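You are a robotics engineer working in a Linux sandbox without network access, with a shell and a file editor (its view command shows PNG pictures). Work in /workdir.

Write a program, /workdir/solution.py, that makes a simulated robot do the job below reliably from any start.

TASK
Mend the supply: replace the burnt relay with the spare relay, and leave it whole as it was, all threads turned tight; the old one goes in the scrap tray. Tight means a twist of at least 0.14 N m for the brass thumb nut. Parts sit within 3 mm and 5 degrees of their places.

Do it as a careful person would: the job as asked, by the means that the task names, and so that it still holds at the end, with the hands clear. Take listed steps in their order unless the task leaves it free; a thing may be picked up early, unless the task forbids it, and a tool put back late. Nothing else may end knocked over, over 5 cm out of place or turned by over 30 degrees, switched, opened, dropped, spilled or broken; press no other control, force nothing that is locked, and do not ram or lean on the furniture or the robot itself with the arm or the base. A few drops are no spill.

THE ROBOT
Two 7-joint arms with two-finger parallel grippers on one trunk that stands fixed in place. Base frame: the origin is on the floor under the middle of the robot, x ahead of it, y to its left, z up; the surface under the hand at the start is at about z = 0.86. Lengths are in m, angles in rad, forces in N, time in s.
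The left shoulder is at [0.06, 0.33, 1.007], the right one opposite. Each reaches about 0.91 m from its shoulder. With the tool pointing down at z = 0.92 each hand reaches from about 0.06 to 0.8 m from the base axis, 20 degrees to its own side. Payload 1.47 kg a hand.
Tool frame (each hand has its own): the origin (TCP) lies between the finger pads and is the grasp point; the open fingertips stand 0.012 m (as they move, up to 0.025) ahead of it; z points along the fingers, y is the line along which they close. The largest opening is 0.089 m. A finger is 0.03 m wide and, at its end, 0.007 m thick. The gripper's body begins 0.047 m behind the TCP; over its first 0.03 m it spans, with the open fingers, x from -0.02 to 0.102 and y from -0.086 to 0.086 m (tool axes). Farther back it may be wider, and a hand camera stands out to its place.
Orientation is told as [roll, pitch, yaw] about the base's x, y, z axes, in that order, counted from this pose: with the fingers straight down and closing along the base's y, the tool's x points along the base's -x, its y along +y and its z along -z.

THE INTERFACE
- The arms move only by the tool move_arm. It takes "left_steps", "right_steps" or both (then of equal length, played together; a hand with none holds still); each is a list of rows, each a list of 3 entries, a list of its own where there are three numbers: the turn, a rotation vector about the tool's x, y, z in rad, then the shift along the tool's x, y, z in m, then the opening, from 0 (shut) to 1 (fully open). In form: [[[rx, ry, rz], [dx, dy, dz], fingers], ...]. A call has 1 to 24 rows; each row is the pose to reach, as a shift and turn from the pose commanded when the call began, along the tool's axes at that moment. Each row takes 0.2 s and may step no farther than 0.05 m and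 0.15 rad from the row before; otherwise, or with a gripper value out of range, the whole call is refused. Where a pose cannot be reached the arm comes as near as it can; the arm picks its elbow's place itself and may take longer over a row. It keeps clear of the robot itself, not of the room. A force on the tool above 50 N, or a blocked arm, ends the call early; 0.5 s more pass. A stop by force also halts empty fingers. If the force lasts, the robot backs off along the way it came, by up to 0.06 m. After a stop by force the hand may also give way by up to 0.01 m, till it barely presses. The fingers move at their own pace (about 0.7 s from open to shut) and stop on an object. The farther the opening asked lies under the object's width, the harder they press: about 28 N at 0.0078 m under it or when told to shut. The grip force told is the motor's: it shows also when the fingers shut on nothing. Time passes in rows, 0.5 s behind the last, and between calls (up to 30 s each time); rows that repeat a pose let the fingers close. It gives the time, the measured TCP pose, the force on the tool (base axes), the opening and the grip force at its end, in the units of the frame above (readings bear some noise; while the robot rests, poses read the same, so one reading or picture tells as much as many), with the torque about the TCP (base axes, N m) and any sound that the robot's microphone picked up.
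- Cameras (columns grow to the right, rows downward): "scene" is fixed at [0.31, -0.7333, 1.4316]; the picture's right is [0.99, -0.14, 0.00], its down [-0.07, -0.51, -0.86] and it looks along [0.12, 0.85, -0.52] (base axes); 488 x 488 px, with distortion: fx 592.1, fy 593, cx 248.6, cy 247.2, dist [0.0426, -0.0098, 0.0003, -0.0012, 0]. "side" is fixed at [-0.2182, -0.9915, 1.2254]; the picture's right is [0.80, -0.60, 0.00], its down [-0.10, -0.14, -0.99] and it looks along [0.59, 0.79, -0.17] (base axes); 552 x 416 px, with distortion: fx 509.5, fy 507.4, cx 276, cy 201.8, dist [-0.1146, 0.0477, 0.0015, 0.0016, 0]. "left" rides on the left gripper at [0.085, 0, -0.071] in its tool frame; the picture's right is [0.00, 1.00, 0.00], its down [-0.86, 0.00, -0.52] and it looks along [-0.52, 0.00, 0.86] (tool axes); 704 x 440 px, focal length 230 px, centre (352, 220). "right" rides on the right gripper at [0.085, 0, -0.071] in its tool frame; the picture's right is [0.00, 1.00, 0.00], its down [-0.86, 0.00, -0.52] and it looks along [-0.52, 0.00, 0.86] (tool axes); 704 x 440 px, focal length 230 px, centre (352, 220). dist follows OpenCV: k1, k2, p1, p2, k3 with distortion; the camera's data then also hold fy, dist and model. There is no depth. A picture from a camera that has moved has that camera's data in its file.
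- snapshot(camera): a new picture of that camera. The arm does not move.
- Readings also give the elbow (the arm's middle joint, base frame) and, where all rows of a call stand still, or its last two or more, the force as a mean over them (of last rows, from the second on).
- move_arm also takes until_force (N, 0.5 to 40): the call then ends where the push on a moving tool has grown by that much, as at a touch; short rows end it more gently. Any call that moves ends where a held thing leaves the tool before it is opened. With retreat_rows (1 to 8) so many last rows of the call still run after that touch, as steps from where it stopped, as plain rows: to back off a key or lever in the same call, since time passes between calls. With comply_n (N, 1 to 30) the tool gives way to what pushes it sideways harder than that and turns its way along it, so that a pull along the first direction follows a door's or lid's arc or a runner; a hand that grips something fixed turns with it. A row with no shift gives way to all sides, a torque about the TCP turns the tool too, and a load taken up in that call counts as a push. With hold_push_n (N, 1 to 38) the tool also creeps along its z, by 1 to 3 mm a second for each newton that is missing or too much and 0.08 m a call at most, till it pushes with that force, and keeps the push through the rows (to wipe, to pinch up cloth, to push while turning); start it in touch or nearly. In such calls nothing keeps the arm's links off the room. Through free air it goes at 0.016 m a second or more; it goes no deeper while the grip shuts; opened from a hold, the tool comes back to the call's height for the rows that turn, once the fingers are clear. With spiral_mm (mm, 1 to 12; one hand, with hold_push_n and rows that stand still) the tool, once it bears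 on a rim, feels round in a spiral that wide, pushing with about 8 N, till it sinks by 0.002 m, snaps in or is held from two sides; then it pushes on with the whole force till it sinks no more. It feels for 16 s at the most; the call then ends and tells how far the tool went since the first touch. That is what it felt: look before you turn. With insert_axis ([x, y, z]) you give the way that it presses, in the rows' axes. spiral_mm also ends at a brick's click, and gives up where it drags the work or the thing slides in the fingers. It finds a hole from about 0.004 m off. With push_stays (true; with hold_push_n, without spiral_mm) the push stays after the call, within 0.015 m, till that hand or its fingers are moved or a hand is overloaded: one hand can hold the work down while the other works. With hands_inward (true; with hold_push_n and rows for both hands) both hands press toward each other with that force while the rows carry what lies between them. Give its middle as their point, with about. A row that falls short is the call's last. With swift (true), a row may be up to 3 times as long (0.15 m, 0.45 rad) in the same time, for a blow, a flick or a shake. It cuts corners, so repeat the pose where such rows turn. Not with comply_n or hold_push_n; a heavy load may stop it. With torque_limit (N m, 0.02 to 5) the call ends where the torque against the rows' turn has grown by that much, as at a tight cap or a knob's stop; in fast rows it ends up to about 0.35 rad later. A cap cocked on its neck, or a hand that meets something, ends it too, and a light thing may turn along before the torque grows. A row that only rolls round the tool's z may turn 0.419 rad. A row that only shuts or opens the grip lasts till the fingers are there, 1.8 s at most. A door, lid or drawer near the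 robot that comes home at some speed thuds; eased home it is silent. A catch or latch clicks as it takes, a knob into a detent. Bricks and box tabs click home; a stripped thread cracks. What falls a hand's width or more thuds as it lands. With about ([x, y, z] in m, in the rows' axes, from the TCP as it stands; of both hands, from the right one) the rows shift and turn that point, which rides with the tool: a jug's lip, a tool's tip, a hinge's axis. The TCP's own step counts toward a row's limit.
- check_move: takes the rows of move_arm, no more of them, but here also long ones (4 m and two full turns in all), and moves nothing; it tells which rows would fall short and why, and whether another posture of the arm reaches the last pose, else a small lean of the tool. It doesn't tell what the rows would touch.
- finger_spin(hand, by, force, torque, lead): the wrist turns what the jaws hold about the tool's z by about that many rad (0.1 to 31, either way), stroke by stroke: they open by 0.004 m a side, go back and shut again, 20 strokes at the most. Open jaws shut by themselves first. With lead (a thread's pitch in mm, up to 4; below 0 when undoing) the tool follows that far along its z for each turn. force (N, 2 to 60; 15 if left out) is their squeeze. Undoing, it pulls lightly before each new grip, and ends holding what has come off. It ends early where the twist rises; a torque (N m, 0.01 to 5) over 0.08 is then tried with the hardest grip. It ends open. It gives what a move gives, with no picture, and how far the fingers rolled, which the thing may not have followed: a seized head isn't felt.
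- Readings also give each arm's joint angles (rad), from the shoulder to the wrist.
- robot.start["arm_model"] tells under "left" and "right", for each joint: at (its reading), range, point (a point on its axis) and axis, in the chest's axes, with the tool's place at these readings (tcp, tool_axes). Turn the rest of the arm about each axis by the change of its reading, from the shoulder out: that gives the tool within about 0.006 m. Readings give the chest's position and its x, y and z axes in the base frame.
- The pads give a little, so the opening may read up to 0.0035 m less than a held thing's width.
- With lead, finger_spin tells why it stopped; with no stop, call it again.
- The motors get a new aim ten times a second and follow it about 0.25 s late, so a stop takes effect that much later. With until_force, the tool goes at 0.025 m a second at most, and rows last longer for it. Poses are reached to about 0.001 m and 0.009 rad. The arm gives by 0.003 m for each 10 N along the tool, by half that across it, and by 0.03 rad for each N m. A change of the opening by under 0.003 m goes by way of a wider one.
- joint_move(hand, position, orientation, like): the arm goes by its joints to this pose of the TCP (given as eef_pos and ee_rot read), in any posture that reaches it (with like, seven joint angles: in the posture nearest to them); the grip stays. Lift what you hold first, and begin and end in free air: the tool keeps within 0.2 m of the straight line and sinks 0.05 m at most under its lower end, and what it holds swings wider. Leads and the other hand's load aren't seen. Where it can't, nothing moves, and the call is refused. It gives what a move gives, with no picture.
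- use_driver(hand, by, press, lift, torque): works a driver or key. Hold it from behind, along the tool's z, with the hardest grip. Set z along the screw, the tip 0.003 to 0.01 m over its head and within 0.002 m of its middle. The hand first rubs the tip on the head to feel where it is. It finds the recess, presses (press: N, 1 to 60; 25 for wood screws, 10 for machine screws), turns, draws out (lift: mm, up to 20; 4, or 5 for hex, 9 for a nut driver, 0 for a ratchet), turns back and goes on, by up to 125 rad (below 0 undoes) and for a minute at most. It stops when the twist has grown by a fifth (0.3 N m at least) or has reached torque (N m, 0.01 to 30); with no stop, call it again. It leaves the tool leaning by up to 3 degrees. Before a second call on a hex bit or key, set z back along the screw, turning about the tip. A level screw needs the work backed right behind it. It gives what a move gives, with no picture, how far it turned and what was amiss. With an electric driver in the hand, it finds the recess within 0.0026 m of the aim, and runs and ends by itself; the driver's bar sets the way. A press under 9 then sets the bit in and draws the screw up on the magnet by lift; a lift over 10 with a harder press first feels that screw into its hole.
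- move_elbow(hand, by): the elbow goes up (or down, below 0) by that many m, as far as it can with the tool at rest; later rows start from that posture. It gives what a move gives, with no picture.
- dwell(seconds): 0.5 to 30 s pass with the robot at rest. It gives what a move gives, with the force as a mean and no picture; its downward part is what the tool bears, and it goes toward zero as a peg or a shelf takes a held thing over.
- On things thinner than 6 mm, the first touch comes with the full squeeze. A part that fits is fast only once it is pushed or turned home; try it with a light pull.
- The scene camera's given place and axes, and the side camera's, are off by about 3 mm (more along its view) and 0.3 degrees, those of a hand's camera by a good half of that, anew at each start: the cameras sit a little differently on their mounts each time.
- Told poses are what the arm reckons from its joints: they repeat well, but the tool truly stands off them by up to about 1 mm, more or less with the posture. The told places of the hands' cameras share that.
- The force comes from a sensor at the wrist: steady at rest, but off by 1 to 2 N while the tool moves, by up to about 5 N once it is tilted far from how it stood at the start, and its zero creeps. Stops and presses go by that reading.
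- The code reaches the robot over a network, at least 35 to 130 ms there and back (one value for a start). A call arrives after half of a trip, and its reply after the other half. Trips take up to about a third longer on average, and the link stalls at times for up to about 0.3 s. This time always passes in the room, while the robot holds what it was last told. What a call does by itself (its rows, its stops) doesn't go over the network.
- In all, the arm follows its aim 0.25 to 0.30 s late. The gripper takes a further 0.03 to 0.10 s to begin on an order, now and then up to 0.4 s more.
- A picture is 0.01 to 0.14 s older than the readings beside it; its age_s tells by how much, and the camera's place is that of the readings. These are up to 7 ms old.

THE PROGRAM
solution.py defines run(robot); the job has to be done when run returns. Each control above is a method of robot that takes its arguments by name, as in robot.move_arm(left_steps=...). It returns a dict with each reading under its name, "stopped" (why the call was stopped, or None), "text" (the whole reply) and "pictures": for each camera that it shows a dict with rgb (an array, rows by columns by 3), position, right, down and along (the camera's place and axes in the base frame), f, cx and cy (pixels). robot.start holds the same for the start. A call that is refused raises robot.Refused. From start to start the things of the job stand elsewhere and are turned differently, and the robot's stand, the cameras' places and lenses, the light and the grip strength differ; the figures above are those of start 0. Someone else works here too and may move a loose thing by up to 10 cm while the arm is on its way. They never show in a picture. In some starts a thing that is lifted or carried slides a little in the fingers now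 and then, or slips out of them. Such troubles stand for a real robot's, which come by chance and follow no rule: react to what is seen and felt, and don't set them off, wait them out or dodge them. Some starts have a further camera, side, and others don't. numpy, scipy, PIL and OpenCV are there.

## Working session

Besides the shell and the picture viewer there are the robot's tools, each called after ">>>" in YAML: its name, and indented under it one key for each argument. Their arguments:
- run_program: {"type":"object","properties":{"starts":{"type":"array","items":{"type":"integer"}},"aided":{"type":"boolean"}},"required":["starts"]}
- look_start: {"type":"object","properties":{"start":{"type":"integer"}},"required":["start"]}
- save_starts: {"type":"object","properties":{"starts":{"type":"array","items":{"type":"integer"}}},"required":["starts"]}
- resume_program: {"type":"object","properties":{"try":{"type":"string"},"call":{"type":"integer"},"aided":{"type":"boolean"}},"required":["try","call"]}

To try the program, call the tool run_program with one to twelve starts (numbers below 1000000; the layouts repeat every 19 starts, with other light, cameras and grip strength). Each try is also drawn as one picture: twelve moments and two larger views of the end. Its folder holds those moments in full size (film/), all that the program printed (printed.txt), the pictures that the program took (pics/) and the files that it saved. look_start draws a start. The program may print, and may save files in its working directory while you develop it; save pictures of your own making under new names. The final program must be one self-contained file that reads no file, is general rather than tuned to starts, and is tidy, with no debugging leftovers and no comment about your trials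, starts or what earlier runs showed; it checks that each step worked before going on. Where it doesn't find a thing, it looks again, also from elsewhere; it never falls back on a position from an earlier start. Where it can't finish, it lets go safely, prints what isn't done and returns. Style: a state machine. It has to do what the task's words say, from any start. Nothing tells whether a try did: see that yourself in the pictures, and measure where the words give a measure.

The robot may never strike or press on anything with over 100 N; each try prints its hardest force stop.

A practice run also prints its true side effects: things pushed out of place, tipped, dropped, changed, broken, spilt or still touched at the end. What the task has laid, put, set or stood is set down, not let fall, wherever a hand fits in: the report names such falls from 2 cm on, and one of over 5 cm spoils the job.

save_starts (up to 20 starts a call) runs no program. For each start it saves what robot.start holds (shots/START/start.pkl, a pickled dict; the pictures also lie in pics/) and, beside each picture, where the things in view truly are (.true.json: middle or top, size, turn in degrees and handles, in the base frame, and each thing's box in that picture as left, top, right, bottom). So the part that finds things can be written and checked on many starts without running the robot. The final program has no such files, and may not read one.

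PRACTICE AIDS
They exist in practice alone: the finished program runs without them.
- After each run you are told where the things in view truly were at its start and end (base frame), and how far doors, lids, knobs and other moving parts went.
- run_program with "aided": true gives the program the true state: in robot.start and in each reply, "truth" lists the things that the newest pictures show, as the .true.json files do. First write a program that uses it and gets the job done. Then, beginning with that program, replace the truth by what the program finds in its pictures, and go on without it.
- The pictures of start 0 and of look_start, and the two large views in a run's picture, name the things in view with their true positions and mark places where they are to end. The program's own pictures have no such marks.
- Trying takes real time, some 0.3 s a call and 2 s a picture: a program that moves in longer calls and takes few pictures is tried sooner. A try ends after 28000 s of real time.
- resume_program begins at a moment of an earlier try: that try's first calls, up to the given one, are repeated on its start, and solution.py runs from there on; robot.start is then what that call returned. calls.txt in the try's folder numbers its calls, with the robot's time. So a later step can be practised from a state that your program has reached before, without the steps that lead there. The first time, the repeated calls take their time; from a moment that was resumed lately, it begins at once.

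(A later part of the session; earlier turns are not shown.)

View /workdir/v/a.png

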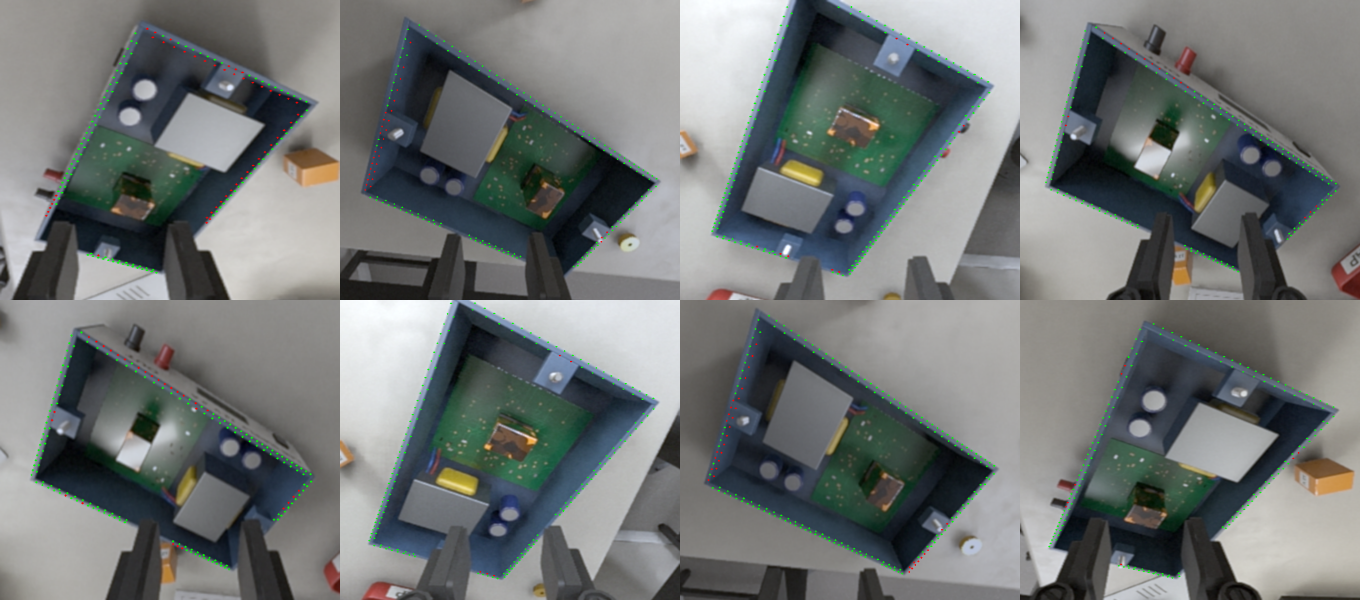

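```bash
cd /workdir && wc -l src/*.py && cat build.sh && cat src/h_job.py
```

```text
  129 src/a_base.py
  127 src/b_view.py
  245 src/c_shape.py
  245 src/d_find.py
  249 src/e_arm.py
  170 src/f_parts.py
  432 src/g_bench.py
  418 src/h_job.py
 2015 total
#!/bin/bash
# [HOOK=dev/x.py] build.sh [final | TRY CALL]
cd /workdir
if [ "$1" = final ]; then cat src/*.py > solution.py; else cat src/*.py dev/wrap.py $HOOK > solution.py
  if [ -n "$2" ]; then echo "_RESUME = '$(cat runs/$1/state_$2.txt)'" >> solution.py; fi
fi
python3 -c "import ast;ast.parse(open('solution.py').read())" && python3 -c "import solution" && wc -l solution.py


# -------------------------------------------------------------------- the job

END_TWIST = 2.6             # of the wrist, at either end of a stroke at a nut
NUT_GAP = 0.034             # the opening with which the fingers pass round a nut
THREAD_START = 0.005        # how high a nut sits over its seat before its thread takes
TIGHT = 0.14                # N m
HALF_TURN = level(0, 0, 0, math.pi)


class State(Enum):
    SURVEY = auto()
    RECOVER = auto()
    UNDO_NUT = auto()
    PARK_NUT = auto()
    LIFT_COVER = auto()
    PARK_COVER = auto()
    FIND_SOCKET = auto()
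    PULL_RELAY = auto()
    SCRAP_RELAY = auto()
    TURN_UP = auto()
    PLUG_SPARE = auto()
    FIT_COVER = auto()
    START_NUT = auto()
    TIGHTEN_NUT = auto()
    INSPECT = auto()
    DONE = auto()


class Job(Workbench):
    """The state machine.  Each state is a method that works on one part.

    The next state follows from what is known of the parts, so that the job goes on
    from the right step when one of them has slipped or has been moved.
    """

    MOST_VISITS = 16        # to one state
    MOST_SETBACKS = {State.RECOVER: 2}      # in a row; 5 in the other states

    def __init__(self, robot):
        super().__init__(robot)
        self.first_views = [arm.view(robot.start["pictures"][arm.name]) for arm in self.arms]
        self.first_views.append(View(robot.start["pictures"]["scene"]))
        self.socket_found = self.inspected = False

    def run(self):
        visits, setbacks = Counter(), Counter()
        while True:
            state, part = self.next_state()
            visits[state] += 1
            if (state is State.DONE or visits[state] > self.MOST_VISITS
                    or setbacks[state] >= self.MOST_SETBACKS.get(state, 5)):
                break
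            try:
                getattr(self, state.name.lower())(part)
                setbacks[state] = 0
            except Setback as setback:
                setbacks[state] += 1
                print(f"{state.name}: {setback}.")
        self.finish()

    def next_state(self):
        """The state to enter, and the part that it works on."""
        if self.cover_place is None:
            return State.SURVEY, None
        for part in self.parts:
            if part.status is Status.LOST:
                return State.RECOVER, part
        nuts = sorted(self.nuts, key=lambda nut: (
            nut.status is not Status.HELD, self.nearest_arm(self.seat_of(nut)[:2, 3]) is not self.active))
        if self.spare.status is not Status.FITTED:
            return self.opening_state(nuts)
        return self.closing_state(nuts)

    def opening_state(self, nuts):
        for nut in nuts:
            if self.in_the_way(nut):
                return State.PARK_NUT, nut
        for nut in nuts:
            if nut.status is Status.FITTED:
                return State.UNDO_NUT, nut
        if self.closed:
            return State.LIFT_COVER, self.cover
        if self.in_the_way(self.cover):
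            return State.PARK_COVER, self.cover
        if not self.socket_found:
            return State.FIND_SOCKET, None
        if self.burnt.status is Status.FITTED:
            return State.PULL_RELAY, self.burnt
        if self.burnt.status is not Status.SCRAPPED:
            return State.SCRAP_RELAY, self.burnt
        return (State.TURN_UP if self.turner(self.spare) else State.PLUG_SPARE), self.spare

    def closing_state(self, nuts):
        if not self.closed:
            return State.FIT_COVER, self.cover
        for nut in nuts:
            if nut.status is Status.FITTED and not nut.tight:
                return State.TIGHTEN_NUT, nut
        for nut in nuts:
            if nut.status is not Status.FITTED:
                return (State.TURN_UP if self.turner(nut) else State.START_NUT), nut
        if self.burnt.status is not Status.SCRAPPED:
            return State.SCRAP_RELAY, self.burnt
        return (State.DONE if self.inspected else State.INSPECT), None

    def in_the_way(self, part):
        """Whether a part that has been taken off is still to be put aside."""
        if part.status is not Status.LOOSE:
            return part.status is Status.HELD
        if self.closed and gap_to(self.cover_place, COVER, part.centre) < 0.045:
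            return True
        points = carry(part.pose, part.kind.shape.corners)
        return part.bottom > BENCH + 0.012 or gap_to(self.supply, CASE, points).min() < 0.005

    def turner(self, part):
        """The arm that can turn up a part from where it lies, if there is one."""
        if part.status is Status.LOOSE and part.quarters:
            return next((arm for arm in self.arms if self.can_turn(part, arm, part.pose)), None)
        return None

    # The states.

    def survey(self, _):
        views = self.first_views
        self.find_supply(views)
        for part in (self.tray, self.spare):
            self.find_standing(part, views)
        for view in views:
            self.add_to_map(view)
        arm, grasp = self.choose_grasp(self.cover, [self.cover.pose])
        self.look_at_supply(self.engage(arm))
        self.cover_place = self.free_place(self.cover, arm, grasp, arm)

    def recover(self, part):
        """Find a lost part, and see whether it has fallen onto its seat or into the tray."""
        part.pose, part.status, part.just_found = self.locate(part), Status.LOOSE, True
        off = inverse(self.seat_of(part)) @ part.pose
        square = part in self.nuts or abs(wrap(yaw_of(off), math.pi)) < 0.05
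        if (square and off[2, 2] > 0.999 and math.hypot(*off[:2, 3]) < 0.003
                and -0.004 < off[2, 3] < part.SEAT_PLAY):
            part.pose, part.status = self.seat_of(part), Status.FITTED
            if part in self.nuts:
                part.rise, part.tight = np.clip(off[2, 3], 0.0, THREAD_START), False
        elif part is self.burnt and self.in_tray(part):
            part.status = Status.SCRAPPED

    def undo_nut(self, nut):
        arm = self.round_nut(nut)
        nut.tight = False
        for _ in range(16):
            slack = arm.push
            self.stroke(arm, nut, -1, 0.0)
            if nut.rise > 0.9 * THREAD_START:
                arm.rise(0.003)
                if slack - arm.push < 2.0:
                    break
                arm.rise(-0.003)
            self.wind_back(arm, -1)
        else:
            raise Setback("the nut does not come off")
        arm.take(nut, level(*arm.tool[:2, 3], nut.pose[2, 3] + THREAD_START + 0.003, yaw_of(arm.tool)))
        arm.rise(0.012, 0.003)

    def park_nut(self, nut):
        arm = self.holder(nut) or self.grip(nut, [nut.pose])
        self.put_aside(arm, self.nearest_arm(self.seat_of(nut)[:2, 3]))

    def lift_cover(self, cover):
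        arm = self.grip(cover, [self.cover_place, self.cover_place @ HALF_TURN])
        arm.rise(0.018, 0.003)

    def park_cover(self, cover):
        arm = self.holder(cover) or self.grip(cover, [self.cover_place, self.cover_place @ HALF_TURN])
        self.put_aside(arm, arm)

    def find_socket(self, _):
        """Turn the supply's frame so that x points to the green board, which has the socket."""
        arm = self.engage(self.nearest_arm(self.supply[:2, 3]))
        above = min((self.supply @ level(0, 0, 0.18, side * math.pi / 2) @ DOWN for side in (-1, 1)),
                    key=lambda tool: tool[0, 0] + 9 * (abs(arm.twist(tool)) > FULL_TWIST))
        arm.travel(arm.within_reach(above @ pose((-0.04, 0, 0))))
        view = self.look_at_supply(arm)
        board = Grid((0.012, -0.03), (0.07, 0.04), 0.003).points.reshape(-1, 2)
        green = []
        for side in (1, -1):
            points = np.column_stack([board * side, np.full(len(board), 0.007)])
            green.append(is_green(sample(view.rgb, view.project(carry(self.supply, points)))).mean())
        if max(green) < 0.05 + 2 * min(green):
            raise Setback("the board with the socket is not to be seen")
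        if green[1] > green[0]:
            self.supply = self.supply @ HALF_TURN
            self.nuts[0].seat, self.nuts[1].seat = self.nuts[1].seat, self.nuts[0].seat
        self.place_supply(self.supply)
        self.socket_found = True

    def pull_relay(self, relay):
        arm = self.grip(relay, self.places_in_tray(relay))
        arm.rise(0.03, 0.002)

    def scrap_relay(self, relay):
        arm, place = self.fetch(relay, self.places_in_tray(relay))
        if arm:
            arm.hover(place @ arm.grasp)
            before = self.tray.pose
            self.look_at(self.tray, arm)
            self.land(arm, shifted(place, *(self.tray.pose - before)[:2, 3]))
            self.check_tray(arm)

    def turn_up(self, part):
        """Give a part that is tipped over a quarter turn toward standing upright."""
        arm = self.engage(self.turner(part))
        grasp, turned = part.tipping(arm.azimuth(pose(part.centre)))
        arm.set_fingers(part.width(grasp) + FINGER_ROOM)
        arm.hover(part.pose @ grasp)
        self.close_on(arm, part, grasp)
        arm.rise(0.035)
        arm.move(shifted(turned @ arm.grasp, z=0.035))
        self.land(arm, turned)
        part.status = Status.LOST

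    def plug_spare(self, spare):
        arm, goal = self.fetch(spare, [self.seat_of(spare), self.seat_of(spare) @ HALF_TURN])
        if not arm:
            return
        way_round = inverse(self.seat_of(spare)) @ goal
        self.over_case(arm, goal @ arm.grasp)
        self.look_at_supply(arm)
        seated = self.seat_of(spare) @ way_round @ arm.grasp
        arm.move(at_height(seated, HOVER + 0.01))
        self.descend(arm, shifted(seated, z=0.019))
        arm.ease_to(shifted(seated, z=0.014))
        arm.feel_down(0.016)
        if not arm.feel_round(28.0, 4.0) or arm.tool[2, 3] - seated[2, 3] > PINS:
            arm.rise(0.02, 0.002)
            self.start_afresh(arm, "the spare relay did not go into its socket")
        self.let_go(arm, Status.FITTED)
        self.over_case(arm, arm.tool)
        if abs(self.height_over_seat(spare, self.look_at_supply(arm))) > 0.0025:
            spare.status = Status.LOST
            raise Setback("the spare relay is not seen to be home")

    def fit_cover(self, cover):
        arm, goal = self.fetch(cover, [self.seat_of(cover), self.seat_of(cover) @ HALF_TURN])
        if not arm:
            return
        way_round = inverse(self.seat_of(cover)) @ goal
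        above = at_height(goal @ arm.grasp, HOVER + 0.035)
        beside = min((above @ pose((0, side * 0.17, 0)) for side in (-1, 1)),
                     key=lambda tool: tool[0, 3] + 9 * (abs(arm.twist(tool)) > FULL_TWIST))
        arm.travel(arm.within_reach(beside))
        self.look_at_supply(arm)
        arm.hover(self.seat_of(cover) @ way_round @ arm.grasp)
        self.look_at_load(arm)
        seated = self.seat_of(cover) @ way_round @ arm.grasp
        self.descend(arm, shifted(seated, z=0.022))
        arm.ease_to(shifted(seated, z=0.016))
        arm.feel_down(0.02)
        if arm.tool[2, 3] - seated[2, 3] > 0.002:
            arm.feel_round(5.0, 3.0)
        if arm.tool[2, 3] - seated[2, 3] > 0.002:
            arm.rise(0.018, 0.003)
            self.start_afresh(arm, "the cover did not go over the studs")
        self.let_go(arm, Status.FITTED)
        self.look_at_supply(arm)

    def start_nut(self, nut):
        arm = self.nearest_arm(self.seat_of(nut)[:2, 3])
        over = self.over_stud(arm, nut)
        goals = [levelled(over, self.seat_of(nut)[2, 3]) @ level(0, 0, 0, turn)
                 for turn in np.arange(16) * math.pi / 8]
        arm, _ = self.fetch(nut, goals)
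        if not arm:
            return
        arm.hover(self.over_stud(arm, nut))
        self.look_at_supply(arm)
        seated = level(*self.seat_of(nut)[:3, 3], yaw_of(arm.held)) @ arm.grasp
        self.descend(arm, shifted(seated, z=0.021))
        arm.ease_to(shifted(seated, z=0.016))
        arm.feel_down(0.02)
        lengthways = self.supply[:3, 0]
        caught = arm.is_caught(lengthways) or arm.feel_round(4.0, 4.0) or arm.is_caught(lengthways)
        if not caught or abs(arm.tool[2, 3] - seated[2, 3] - THREAD_START) > 0.006:
            arm.rise(0.018, 0.003)
            self.start_afresh(arm, "the nut did not go onto its stud")
        arm.unload(Status.FITTED)
        nut.pose, nut.rise = self.seat_of(nut), THREAD_START
        self.stroke(arm, nut, 1, 0.0)
        arm.set_fingers(NUT_GAP)

    def tighten_nut(self, nut):
        arm = self.round_nut(nut)
        stops = 0
        for _ in range(11):
            self.wind_back(arm, 1)
            stopped = self.stroke(arm, nut, 1, 2 * NUT_RADIUS - 0.0035, torque_limit=0.08)
            stops = stops + 1 if stopped else 0
            if stops == 2:
                break
        self.wind_back(arm, 0)
        arm.call("finger_spin", hand=arm.name, by=4.0, lead=1000 * PITCH, torque=0.24)
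        borne = self.twist_borne(arm)
        arm.hover(self.over_stud(arm, nut))
        height = min(nut.rise, self.height_over_seat(nut, self.look_at_supply(arm)))
        if height > 0.0025 or borne < TIGHT + 0.01:
            nut.status = Status.LOST
            raise Setback(f"the nut bears {borne:.2f} N m, {1000 * height:.1f} mm over its seat")
        print(f"A nut is on its seat and bears a twist of {borne:.2f} N m.")
        nut.tight = True

    def inspect(self, _):
        """See that the burnt relay is still in the tray."""
        arm = self.engage(self.looking_arm(self.tray.pose[:2, 3]))
        arm.hover(arm.with_twist(self.tray.pose[:3, 3], np.sign(arm.shoulder[1]) * END_TWIST))
        self.look_at(self.tray, arm)
        self.check_tray(arm)
        self.inspected = True

    def finish(self):
        """Put down what is held, take the hands away, and tell what is not done."""
        for arm in self.arms:
            with suppress(Setback):
                if arm.load:
                    self.put_aside(arm, arm)
        for arm in sorted(self.arms, key=lambda arm: arm is not self.active):
            with suppress(Setback):
                if arm.load:
                    arm.feel_down(arm.tool[2, 3] - BENCH)
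                    arm.unload(Status.LOST)
                arm.set_fingers(max(arm.opening, arm.width + 0.006))
                arm.park()
        steps = {"the burnt relay is not in the scrap tray": self.burnt.status is Status.SCRAPPED,
                 "the spare relay is not plugged in": self.spare.status is Status.FITTED,
                 "the cover is not on": self.closed,
                 "a thumb nut is not tight": all(nut.tight for nut in self.nuts)}
        undone = [words for words, done in steps.items() if not done]
        print(f"Not done: {'; '.join(undone)}." if undone else "The supply is mended.")

    # What the states have in common.

    def over_stud(self, arm, nut):
        """The hand's pose above a nut's seat, with the camera over the cover to see its slots."""
        seat = self.seat_of(nut)
        outward = seat[:2, 3] - self.supply[:2, 3]
        tool = level(*seat[:2, 3], HOVER, math.atan2(outward[1], outward[0])) @ DOWN
        return arm.with_twist(tool[:3, 3], np.clip(arm.twist(tool), -END_TWIST, END_TWIST))

    def round_nut(self, nut):
        """Bring the open fingers round a nut that is on its stud."""
        arm = self.engage(self.nearest_arm(nut.pose[:2, 3]))
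        if arm.strain(self.over_stud(arm, nut)) == math.inf:
            raise Setback("a nut is out of reach")
        arm.set_fingers(NUT_GAP)
        arm.travel(self.over_stud(arm, nut))
        self.look_at_supply(arm)
        grip = nut.pose[2, 3] + nut.GRIP + np.clip(nut.rise, 0.0005, THREAD_START)
        target = at_height(self.over_stud(arm, nut), grip)
        self.descend(arm, shifted(target, z=0.005))
        arm.ease_to(target)
        return arm

    def stroke(self, arm, nut, way, opening, **options):
        """Turn a nut as far as the wrist goes: clockwise if way is 1, back if it is -1."""
        arm.set_fingers(opening)
        if not max(opening + 0.001, 2 * NUT_RADIUS - 0.004) < arm.width < 2 * NUT_RADIUS + 0.002:
            arm.set_fingers(NUT_GAP)
            nut.status = Status.LOST
            raise Setback("the fingers did not close on the nut")
        before = arm.twist(arm.tool)
        angle = before + way * END_TWIST
        stopped = arm.roll(angle, PITCH * angle / (2 * math.pi), **options)["stopped"]
        nut.rise += PITCH * (arm.twist(arm.tool) - before) / (2 * math.pi)
        return stopped

    def wind_back(self, arm, way):
        arm.set_fingers(NUT_GAP)
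        arm.roll(arm.twist(arm.tool) - way * END_TWIST)

    def twist_borne(self, arm):
        """Turn on a nut in small steps, and return the greatest twist that it stands against."""
        arm.rest()
        zero, borne = arm.twisting, 0.0
        arm.set_fingers(0.0)
        for _ in range(12):
            arm.roll(0.04)
            borne = max(borne, arm.twisting - zero)
            if borne > TIGHT + 0.05:
                break
        arm.set_fingers(NUT_GAP)
        return borne

    def height_over_seat(self, part, view):
        fit = part.kind.near(view, part.pose, 0.0, 0.0, (0.0005, 0.0005, 0.01, 1e-6, 1e-6, 0.02))
        return fit.pose[2, 3] - part.pose[2, 3] if fit else math.inf

    def places_in_tray(self, part):
        lies = [part.kind.shape.lie(part.quarters, k * math.pi / 2) for k in range(4)]
        return [level(*self.tray.pose[:2, 3], BENCH + TRAY_FLOOR, k * math.pi / 4) @ lie
                for k in range(8) for lie in lies]

    def in_tray(self, part):
        inside = gap_to(self.tray.pose, np.subtract(TRAY, 0.02), part.centre) == 0
        return inside and part.bottom < BENCH + TRAY_FLOOR + 0.004

    def check_tray(self, arm):
        """See whether something lies in the tray; if not, the burnt relay is lost."""
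        view = arm.look()
        floor = Grid((-0.045, -0.032), (0.046, 0.033), 0.002).points.reshape(-1, 2)
        pixels = view.project(carry(self.tray.pose, np.column_stack([floor, np.full(len(floor), 0.02)])))
        filled = view.sees(pixels) & ~is_red(sample(view.rgb, pixels))
        self.burnt.status = Status.SCRAPPED if filled.sum() > 60 else Status.LOST
        if self.burnt.status is Status.LOST:
            raise Setback("the burnt relay is not in the tray")


def run(robot):
    Job(robot).run()
```

```bash
cd /workdir && cat src/g_bench.py
```

```text
# -------------------------------------------------------------- the workbench

ALL_ROUND = (-2.3, -0.8, 0.8, 2.3)      # the wrist's twists for looking from all sides


class Workbench:
    """What is where, and the looking and handling that all steps of the job share."""

    def __init__(self, robot):
        readings = dict(robot.start)
        self.arms = [Arm(robot, name, readings) for name in HANDS]
        self.active = self.arms[0]
        self.map = BenchMap()
        self.supply = None
        self.cover = Cover()
        self.nuts = [Nut(1), Nut(-1)]
        self.burnt = Relay("burnt relay", THE_BURNT, Status.FITTED)
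        self.spare = Relay("spare relay", THE_SPARE, Status.LOOSE)
        self.tray = Part("scrap tray", THE_TRAY, open_box(TRAY, 0.005, TRAY_FLOOR), Status.LOOSE)
        self.parts = [self.cover, *self.nuts, self.burnt, self.spare, self.tray]
        self.cover_place = None         # kept free for the cover

    @property
    def closed(self):
        return self.cover.status is Status.FITTED

    def place_supply(self, where):
        """Note where the supply stands, and with it all that is fitted to it."""
        if self.supply is not None and abs(wrap(yaw_of(where) - yaw_of(self.supply))) > math.pi / 2:
            where = where @ level(0, 0, 0, math.pi)
        self.supply = where
        for part in self.parts:
            if part.status is Status.FITTED:
                part.pose = self.seat_of(part)

    def seat_of(self, part):
        return levelled(self.supply @ part.seat, BENCH + part.seat[2, 3])

    def holder(self, part):
        return next((arm for arm in self.arms if arm.load is part), None)

    def others(self, part):
        """The other parts that lie about."""
        return [other for other in self.parts if other is not part
                and other.pose is not None and other.status not in (Status.HELD, Status.LOST)]

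    def obstacles(self, part):
        """All else that stands about, each as a pose and its blocks."""
        things = [(other.pose, other.blocks) for other in self.others(part)]
        return things + [(levelled(self.supply, BENCH), CASE_BLOCKS)]

    # Choosing a hand.

    def engage(self, arm):
        """Give the room over the bench to this arm, and make sure of its camera."""
        self.clear_for(arm)
        if arm.mount is None and self.supply is not None:
            self.calibrate(arm)
        return arm

    def clear_for(self, arm):
        for other in self.arms:
            if other is not arm:
                other.park()
        self.active = arm

    def nearest_arm(self, place):
        """The arm that best holds its hand over a point."""
        def shortfall(arm):
            tool = arm.with_twist((*place[:2], HOVER), 0.0)
            return min(arm.strain(tool), 50 + 100 * arm.stretch(tool)) + self.arms.index(arm)
        return min(self.arms, key=shortfall)

    def looking_arm(self, place):
        """The arm at work if it is laden or gets over a point, and else the one that does."""
        arm = self.active
        if arm.load or arm.strain(arm.with_twist((*place[:2], HOVER), 0.0)) < math.inf:
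            return arm
        return self.nearest_arm(place)

    def calibrate(self, arm):
        shape, base = (COVER_SHAPE, self.cover.seat) if self.closed else (CASE_SHAPE, np.eye(4))
        views = self.looks_round(arm, self.supply[:2, 3], (1.05, 1.01) * 2)
        for view in views:
            self.add_to_map(view)
        loose = [(part.pose, part.blocks) for part in self.others(None) if part.status is Status.LOOSE]
        arm.mount = calibrate(shape, [view.among(loose) for view in views], self.supply @ base)
        if arm.mount is None:
            self.find_supply(views)
            raise Setback(f"the supply was not where the {arm.name} camera looked for it")

    # Looking.

    def scene(self):
        return View(self.arms[0].call("snapshot", camera="scene")["pictures"]["scene"])

    def looks_round(self, arm, place, heights, distance=0.0):
        """Pictures of a place from all sides, with the hand drawn back by a distance."""
        arm.set_fingers(0.035)
        views = []
        for twist, height in zip(sorted(ALL_ROUND, reverse=bool(arm.twist(arm.tool) > 0)), heights):
            post = arm.with_twist((*place[:2], height), twist) @ pose((distance, 0, 0))
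            arm.travel(arm.within_reach(post))
            views.append(arm.look())
        return views

    def add_to_map(self, view):
        tray = self.tray.pose[1, 3] if self.tray.pose is not None else -1.0
        self.map.add(view, self.supply, max(tray + 0.06, self.supply[1, 3] + 0.14))

    def lookouts(self, last):
        """Pictures from one place after another, beginning over the last known one."""
        posts = [] if last is None else [(last[:2, 3], twist) for twist in (2.6, 1.3, 0, -1.3, -2.6)]
        posts += [((0.50, y), twist) for y in (-0.3, -0.05, 0.2) for twist in (2.6, 0.5, -1.6)]
        for (x, y), twist in posts:
            place = (np.clip(x, 0.35, 0.66), np.clip(y, -0.5, 0.3))
            arm = self.looking_arm(place)
            self.clear_for(arm)
            arm.travel(arm.within_reach(arm.with_twist((*place, 1.1), twist)))
            yield arm.look()

    def search(self, name, kind, z, last, views):
        """Find a thing that stands upright in these pictures, or else in new ones."""
        views, more = list(views), self.lookouts(last)
        while True:
            places = kind.agreed(views[-5:], z)
            if places:
                return places[0] if last is None else min(places, key=lambda p: apart(p, last))
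            views.append(next(more, None))
            if views[-1] is None:
                raise Setback(f"the {name} is nowhere to be seen")

    def find_supply(self, views):
        kind, z = (THE_COVER, BENCH + CASE[2]) if self.closed else (THE_CASE, BENCH)
        self.place_supply(levelled(self.search("supply", kind, z, self.supply, views), BENCH))

    def find_standing(self, part, views):
        part.pose = self.search(part.name, part.kind, BENCH, part.pose, views)

    def locate(self, part):
        """Find a part wherever it has come to lie, in ever wider circles."""
        taken = [other.centre for other in self.others(part) if other not in (self.tray, self.cover)]
        tried, views = list(taken), [self.scene()]
        for view in self.lookouts(part.pose):
            views.append(view)
            spots = part.finder.spots(views[-6:])
            for spot in sorted(spots, key=lambda point: math.dist(point, part.centre))[:3]:
                near = math.dist(spot[:2], part.centre[:2]) < 0.02 + 0.05 * len(views)
                borne = spot[2] < BENCH + 0.045 or gap_to(self.supply, CASE, spot) < part.size[0]
                if near and borne and all(math.dist(spot, other) > 0.015 for other in tried):
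                    tried.append(spot)
                    where = self.examine(part, spot)
                    if where is not None and all(
                            math.dist(part.lying(where).centre, other) > 0.01 for other in taken):
                        return where
        raise Setback(f"the {part.name} is nowhere to be seen")

    def examine(self, part, spot):
        """The pose of a part that lies about this point, any way up; None if it is not there."""
        arm = self.looking_arm(spot)
        with suppress(Setback):     # the part may hide what the camera is checked against
            self.engage(arm)
        views = [view.among(self.obstacles(part))
                 for view in self.looks_round(arm, spot, [HOVER + 0.02] * 4, 0.02)]
        fit = part.finder.lying_at(views, spot)
        if fit and part is self.cover:
            fit = by_slots(views, fit.pose)
        if fit is None:
            return None
        where = pins_down(views, fit.pose) if isinstance(part, Relay) else fit.pose
        return part.kind.shape.settled(where)

    def past_load(self, arm, view):
        """The picture without what the held part hides."""
        if not arm.load:
            return view
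        low, high = block(arm.load.size + 0.004, z=-0.002)
        return view.without(carry(arm.held, corners(low, high)))

    def look_at_supply(self, arm):
        """Measure the supply's place from where the hand is, and return the picture."""
        view = arm.look()
        kind, base = (THE_COVER, self.cover.seat) if self.closed else (THE_CASE, np.eye(4))
        fit = kind.near(self.past_load(arm, view), self.supply @ base, 0.014, 0.08, NEARLY_LEVEL)
        if not fit or fit.doubt > 0.0006:
            self.find_supply([self.scene(), view])
            raise Setback("the supply has moved")
        self.place_supply(fit.pose @ inverse(base))
        return view

    def look_at(self, part, arm):
        """Measure a part's place from where the hand is.  It is lost if it is not there."""
        if part.status is Status.FITTED:
            self.look_at_supply(arm)
            return
        view = self.past_load(arm, arm.look())
        fit = part.kind.near(view.among(self.obstacles(part)), part.pose, 0.015, 0.3)
        if fit:
            part.pose = fit.pose
        elif part is self.tray:
            self.find_standing(part, [self.scene(), view])
            raise Setback("the tray has moved")
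        elif not part.just_found:
            part.status = Status.LOST
            raise Setback(f"the {part.name} is not where it was")

    def look_at_load(self, arm):
        """Measure how the held part sits in the fingers."""
        fit = arm.load.kind.near(arm.look(), arm.held, 0.004, 0.0, ANY_WAY)
        if fit:
            arm.grasp = inverse(fit.pose) @ arm.tool

    # Planning.

    def clearance(self, part, tool, width):
        """How near the open hand comes to anything else; a gap under it counts sixfold."""
        points = carry(tool, hand_points(width + FINGER_ROOM))
        least = 6 * (points[:, 2].min() - BENCH)
        for where, blocks in self.obstacles(part):
            local = carry(inverse(where), points)[:, None]
            low, high = np.moveaxis(np.array(blocks), 1, 0)
            outside = np.maximum(low - local, local - high) * (1, 1, 6)
            gaps = np.linalg.norm(np.maximum(outside, 0), axis=2) + np.minimum(outside.max(2), 0)
            least = min(least, gaps.min())
        return least

    def awkwardness(self, part, arm, tool, grasp):
        """The cost of having the hand at this pose.  The camera is best on the robot's side."""
        cost = arm.strain(tool) + 0.3 * tool[0, 0] + 5 * tilt_of(tool)
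        if cost < math.inf:
            gap = self.clearance(part, tool, part.width(grasp))
            cost += 400 * max(0.0, 0.012 - gap) + 5000 * max(0.0, 0.002 - gap)
        return cost

    def onward(self, part, arm, grasp, goals):
        """The best of the goals for a part that is held so, and the cost of going there."""
        here = arm.twist(part.pose @ grasp if arm.load is not part else arm.tool)

        def cost(goal):
            tool = goal @ grasp
            if not (tilt_of(tool) < 0.6 if part is self.burnt else part.is_square(grasp)):
                return math.inf
            return arm.strain(tool) + 0.3 * tool[0, 0] + 0.15 * abs(arm.twist(tool) - here)
        best = min(goals, key=cost)
        return best, cost(best)

    def choose_grasp(self, part, goals):
        def cost(choice):
            arm, grasp = choice
            tool = part.pose @ grasp
            total = self.awkwardness(part, arm, tool, grasp)
            total += min(self.onward(part, arm, grasp, goals)[1], 5.0)
            total += 0.5 * (part.width(grasp) != part.width(DOWN)) + abs(grasp[2, 1])
            total += 3 * (part.quarters == 1 and grasp[2, 0] > 0.5)     # could not be laid to be turned
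            total += 100 * abs((part.centre - tool[:3, 3]) @ tool[:3, 0])
            total += 20 * sum(np.allclose(tool, other, atol=0.1) for other in part.blocked)
            return total + (2 * (arm is not self.active) if part.just_found else self.arms.index(arm))
        best = min(((arm, grasp) for grasp in part.grasps() for arm in self.arms), key=cost)
        if cost(best) == math.inf:
            raise Setback(f"the {part.name} is out of reach")
        return best

    def can_turn(self, part, arm, where, margin=0.0):
        """Whether an arm can give a part that lies so a quarter turn toward upright."""
        trial = part.lying(where)
        grasp, turned = trial.tipping(arm.azimuth(pose(trial.centre)))
        start, end = where @ grasp, shifted(turned @ grasp, z=0.012)
        return (trial.bottom < BENCH + 0.002 and turned[2, 2] - where[2, 2] > 0.9
                and abs(arm.twist(start)) < 0.35 and arm.strain(start) < math.inf
                and arm.stretch(start) > LEAST_STRETCH + margin
                and arm.stretch(shifted(end, z=0.02)) < FULL_STRETCH - margin
                and all(self.clearance(part, tool, part.width(grasp)) > 0.004 + margin / 2
                        for tool in (start, end)))

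    def leeway(self, part, place, room):
        """By how much a place is farther from all else than it should be."""
        big = part is self.cover
        keep_off = [(other.pose, other.size, 0.045) for other in self.others(part)
                    if other.status is Status.LOOSE]
        keep_off.append((self.supply, (CASE[0], CASE[1] + 0.03), 0.02 if big else 0.045))
        if not big and self.closed and self.spare.status is not Status.FITTED:
            keep_off.append((self.cover_place, COVER, 0.05))
        points = carry(place, part.footprint)
        return min([self.map.grid.read(room, points).min() - (0.012 if big else 0.025)]
                   + [gap_to(where, size, points).min() - gap for where, size, gap in keep_off])

    def free_place(self, part, arm, grasp, next_arm):
        """The handiest bare place for a part that one arm holds so and that the next will take.

        A part that is tipped over is laid with its top toward an arm that can turn it up.
        """
        def remoteness(cell):
            return 4 * math.dist(cell, part.centre[:2]) + 20 * max(0.0, cell[0] - self.supply[0, 3])

        room, cells = self.map.room(), self.map.grid.points[::4, ::4].reshape(-1, 2)
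        to_turn = part.quarters > 0 and part is not self.burnt
        spins = part.SIDES if part.quarters else 8
        lies = [part.kind.shape.lie(part.quarters, 2 * math.pi * k / spins) for k in range(spins)]
        twist = arm.twist(part.pose @ grasp)
        best = (math.inf, None)
        for cell in sorted(cells[self.map.grid.read(room, cells) > 0.012], key=remoteness):
            if remoteness(cell) - 0.3 > best[0]:
                break
            for taker, lie in product(self.arms if to_turn else [next_arm], lies):
                place = level(*cell, BENCH, taker.azimuth(level(*cell, 0))) @ lie
                tool, leeway = place @ grasp, self.leeway(part, place, room)
                cost = (remoteness(cell) + 30 * max(0.0, 0.025 - leeway) + 1000 * max(0.0, -leeway)
                        + 0.15 * abs(arm.twist(tool) - twist) + (taker is not next_arm)
                        + taker.strain(taker.with_twist(tool[:3, 3], 0.0)))
                if leeway < -0.01 or cost - 0.3 > best[0]:
                    continue
                if to_turn and not self.can_turn(part, taker, place, 0.008):
                    cost += 100
                if cost - 0.3 < best[0]:
                    cost += self.awkwardness(part, arm, tool, grasp)
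                    best = min(best, (cost, place), key=lambda entry: entry[0])
        if best[1] is None:
            raise Setback(f"there is no free place for the {part.name}")
        return best[1]

    # Taking and putting.

    def descend(self, arm, target):
        above = drawn_up(target, arm.tool[2, 3] - target[2, 3])
        if apart(arm.tool, above) > 0.004:
            arm.move(above)
        if arm.move(target, 0.005, until_force=6.0)["stopped"]:
            raise Setback("something is in the hand's way")

    def over_case(self, arm, tool):
        """Hover with the hand turned as it is at this pose, where the camera sees all the case."""
        arm.travel(arm.within_reach(level(*self.supply[:2, 3], HOVER + 0.025, yaw_of(tool)) @ DOWN))

    def grip(self, part, goals):
        """Close the fingers on a part, with the hand that is best for going on to a goal."""
        arm, grasp = self.choose_grasp(part, goals)
        self.engage(arm).set_fingers(part.width(grasp) + FINGER_ROOM)
        if part is self.burnt and part.status is Status.FITTED:
            self.over_case(arm, part.pose @ grasp)
        else:
            arm.hover(part.pose @ grasp)
        self.look_at(part, arm)
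        if part.status is Status.LOOSE and (part.pose @ grasp)[2, 3] < HOVER - 0.07:
            self.approach(arm, part, grasp, 0.05)
            self.look_at(part, arm)
        if arm.strain(part.pose @ grasp) == math.inf:
            raise Setback(f"the {part.name} has moved out of this hand's reach")
        self.close_on(arm, part, grasp)
        return arm

    def approach(self, arm, part, grasp, height):
        """Come down to this height over a grasp."""
        try:
            self.descend(arm, drawn_up(part.pose @ grasp, height))
        except Setback:
            part.blocked.append(part.pose @ grasp)
            self.give_up_grasp(arm, part)
            raise

    def close_on(self, arm, part, grasp):
        self.approach(arm, part, grasp, 0.005)
        arm.ease_to(part.pose @ grasp, 0.0007)
        arm.set_fingers(0.0)
        if not -0.004 < arm.width - part.width(grasp) < 0.002:
            arm.set_fingers(max(arm.width + 0.006, part.width(grasp) + FINGER_ROOM))
            self.give_up_grasp(arm, part)
            raise Setback(f"the fingers did not close on the {part.name}")
        part.just_found, part.blocked = False, []
        arm.take(part, part.pose)

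    def give_up_grasp(self, arm, part):
        if part.status is Status.LOOSE:
            part.status = Status.LOST
        arm.withdraw()

    def fetch(self, part, goals):
        """Get a part into a hand, and return that with a goal that it reaches.

        If it reaches none, the part is put aside to be taken anew, and there is no hand.
        """
        arm = self.holder(part) or self.grip(part, goals)
        goal, cost = self.onward(part, arm, arm.grasp, goals)
        if cost < math.inf:
            return arm, goal
        self.put_aside(arm, self.nearest_arm(goals[0][:2, 3]))
        return None, None

    def put_aside(self, arm, next_arm):
        part = arm.load
        part.pose = arm.held
        self.set_down(arm, self.free_place(part, arm, arm.grasp, next_arm))
        if part.quarters:
            part.status = Status.LOST       # it may roll or topple
        else:
            self.look_at(part, arm)

    def start_afresh(self, arm, reason):
        """After a fit that failed, put the part aside to be examined and gripped anew."""
        part = arm.load
        self.put_aside(arm, arm)
        part.status = Status.LOST
        raise Setback(reason)

    def set_down(self, arm, place):
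        """Lower the held part until it stands on something, and only then let go."""
        part = arm.load
        arm.hover(place @ arm.grasp)
        if part is self.cover:
            self.look_at_load(arm)
        self.land(arm, place)

    def land(self, arm, place):
        part, tool = arm.load, place @ arm.grasp
        ground = part.kind.shape.bottom(place)
        fingers = carry(tool, hand_points(arm.width))[:, 2].min()
        tool = shifted(tool, z=max(0.0, ground - fingers))
        if apart(arm.tool, tool) > 0.004:
            arm.move(at_height(tool, arm.tool[2, 3]))
        touched = arm.move(shifted(tool, z=0.008), 0.005, until_force=5.0)["stopped"]
        if not (touched or arm.feel_down(0.02)) or arm.tool[2, 3] - tool[2, 3] > 0.015:
            self.map.strike(place)
            raise Setback(f"the {part.name} found no footing")
        self.let_go(arm, Status.LOOSE)
        part.pose = shifted(place, *(part.pose - place)[:2, 3])

    def let_go(self, arm, status):
        opening = arm.width + FINGER_ROOM
        arm.unload(status)
        arm.set_fingers(opening)
        arm.withdraw()
```

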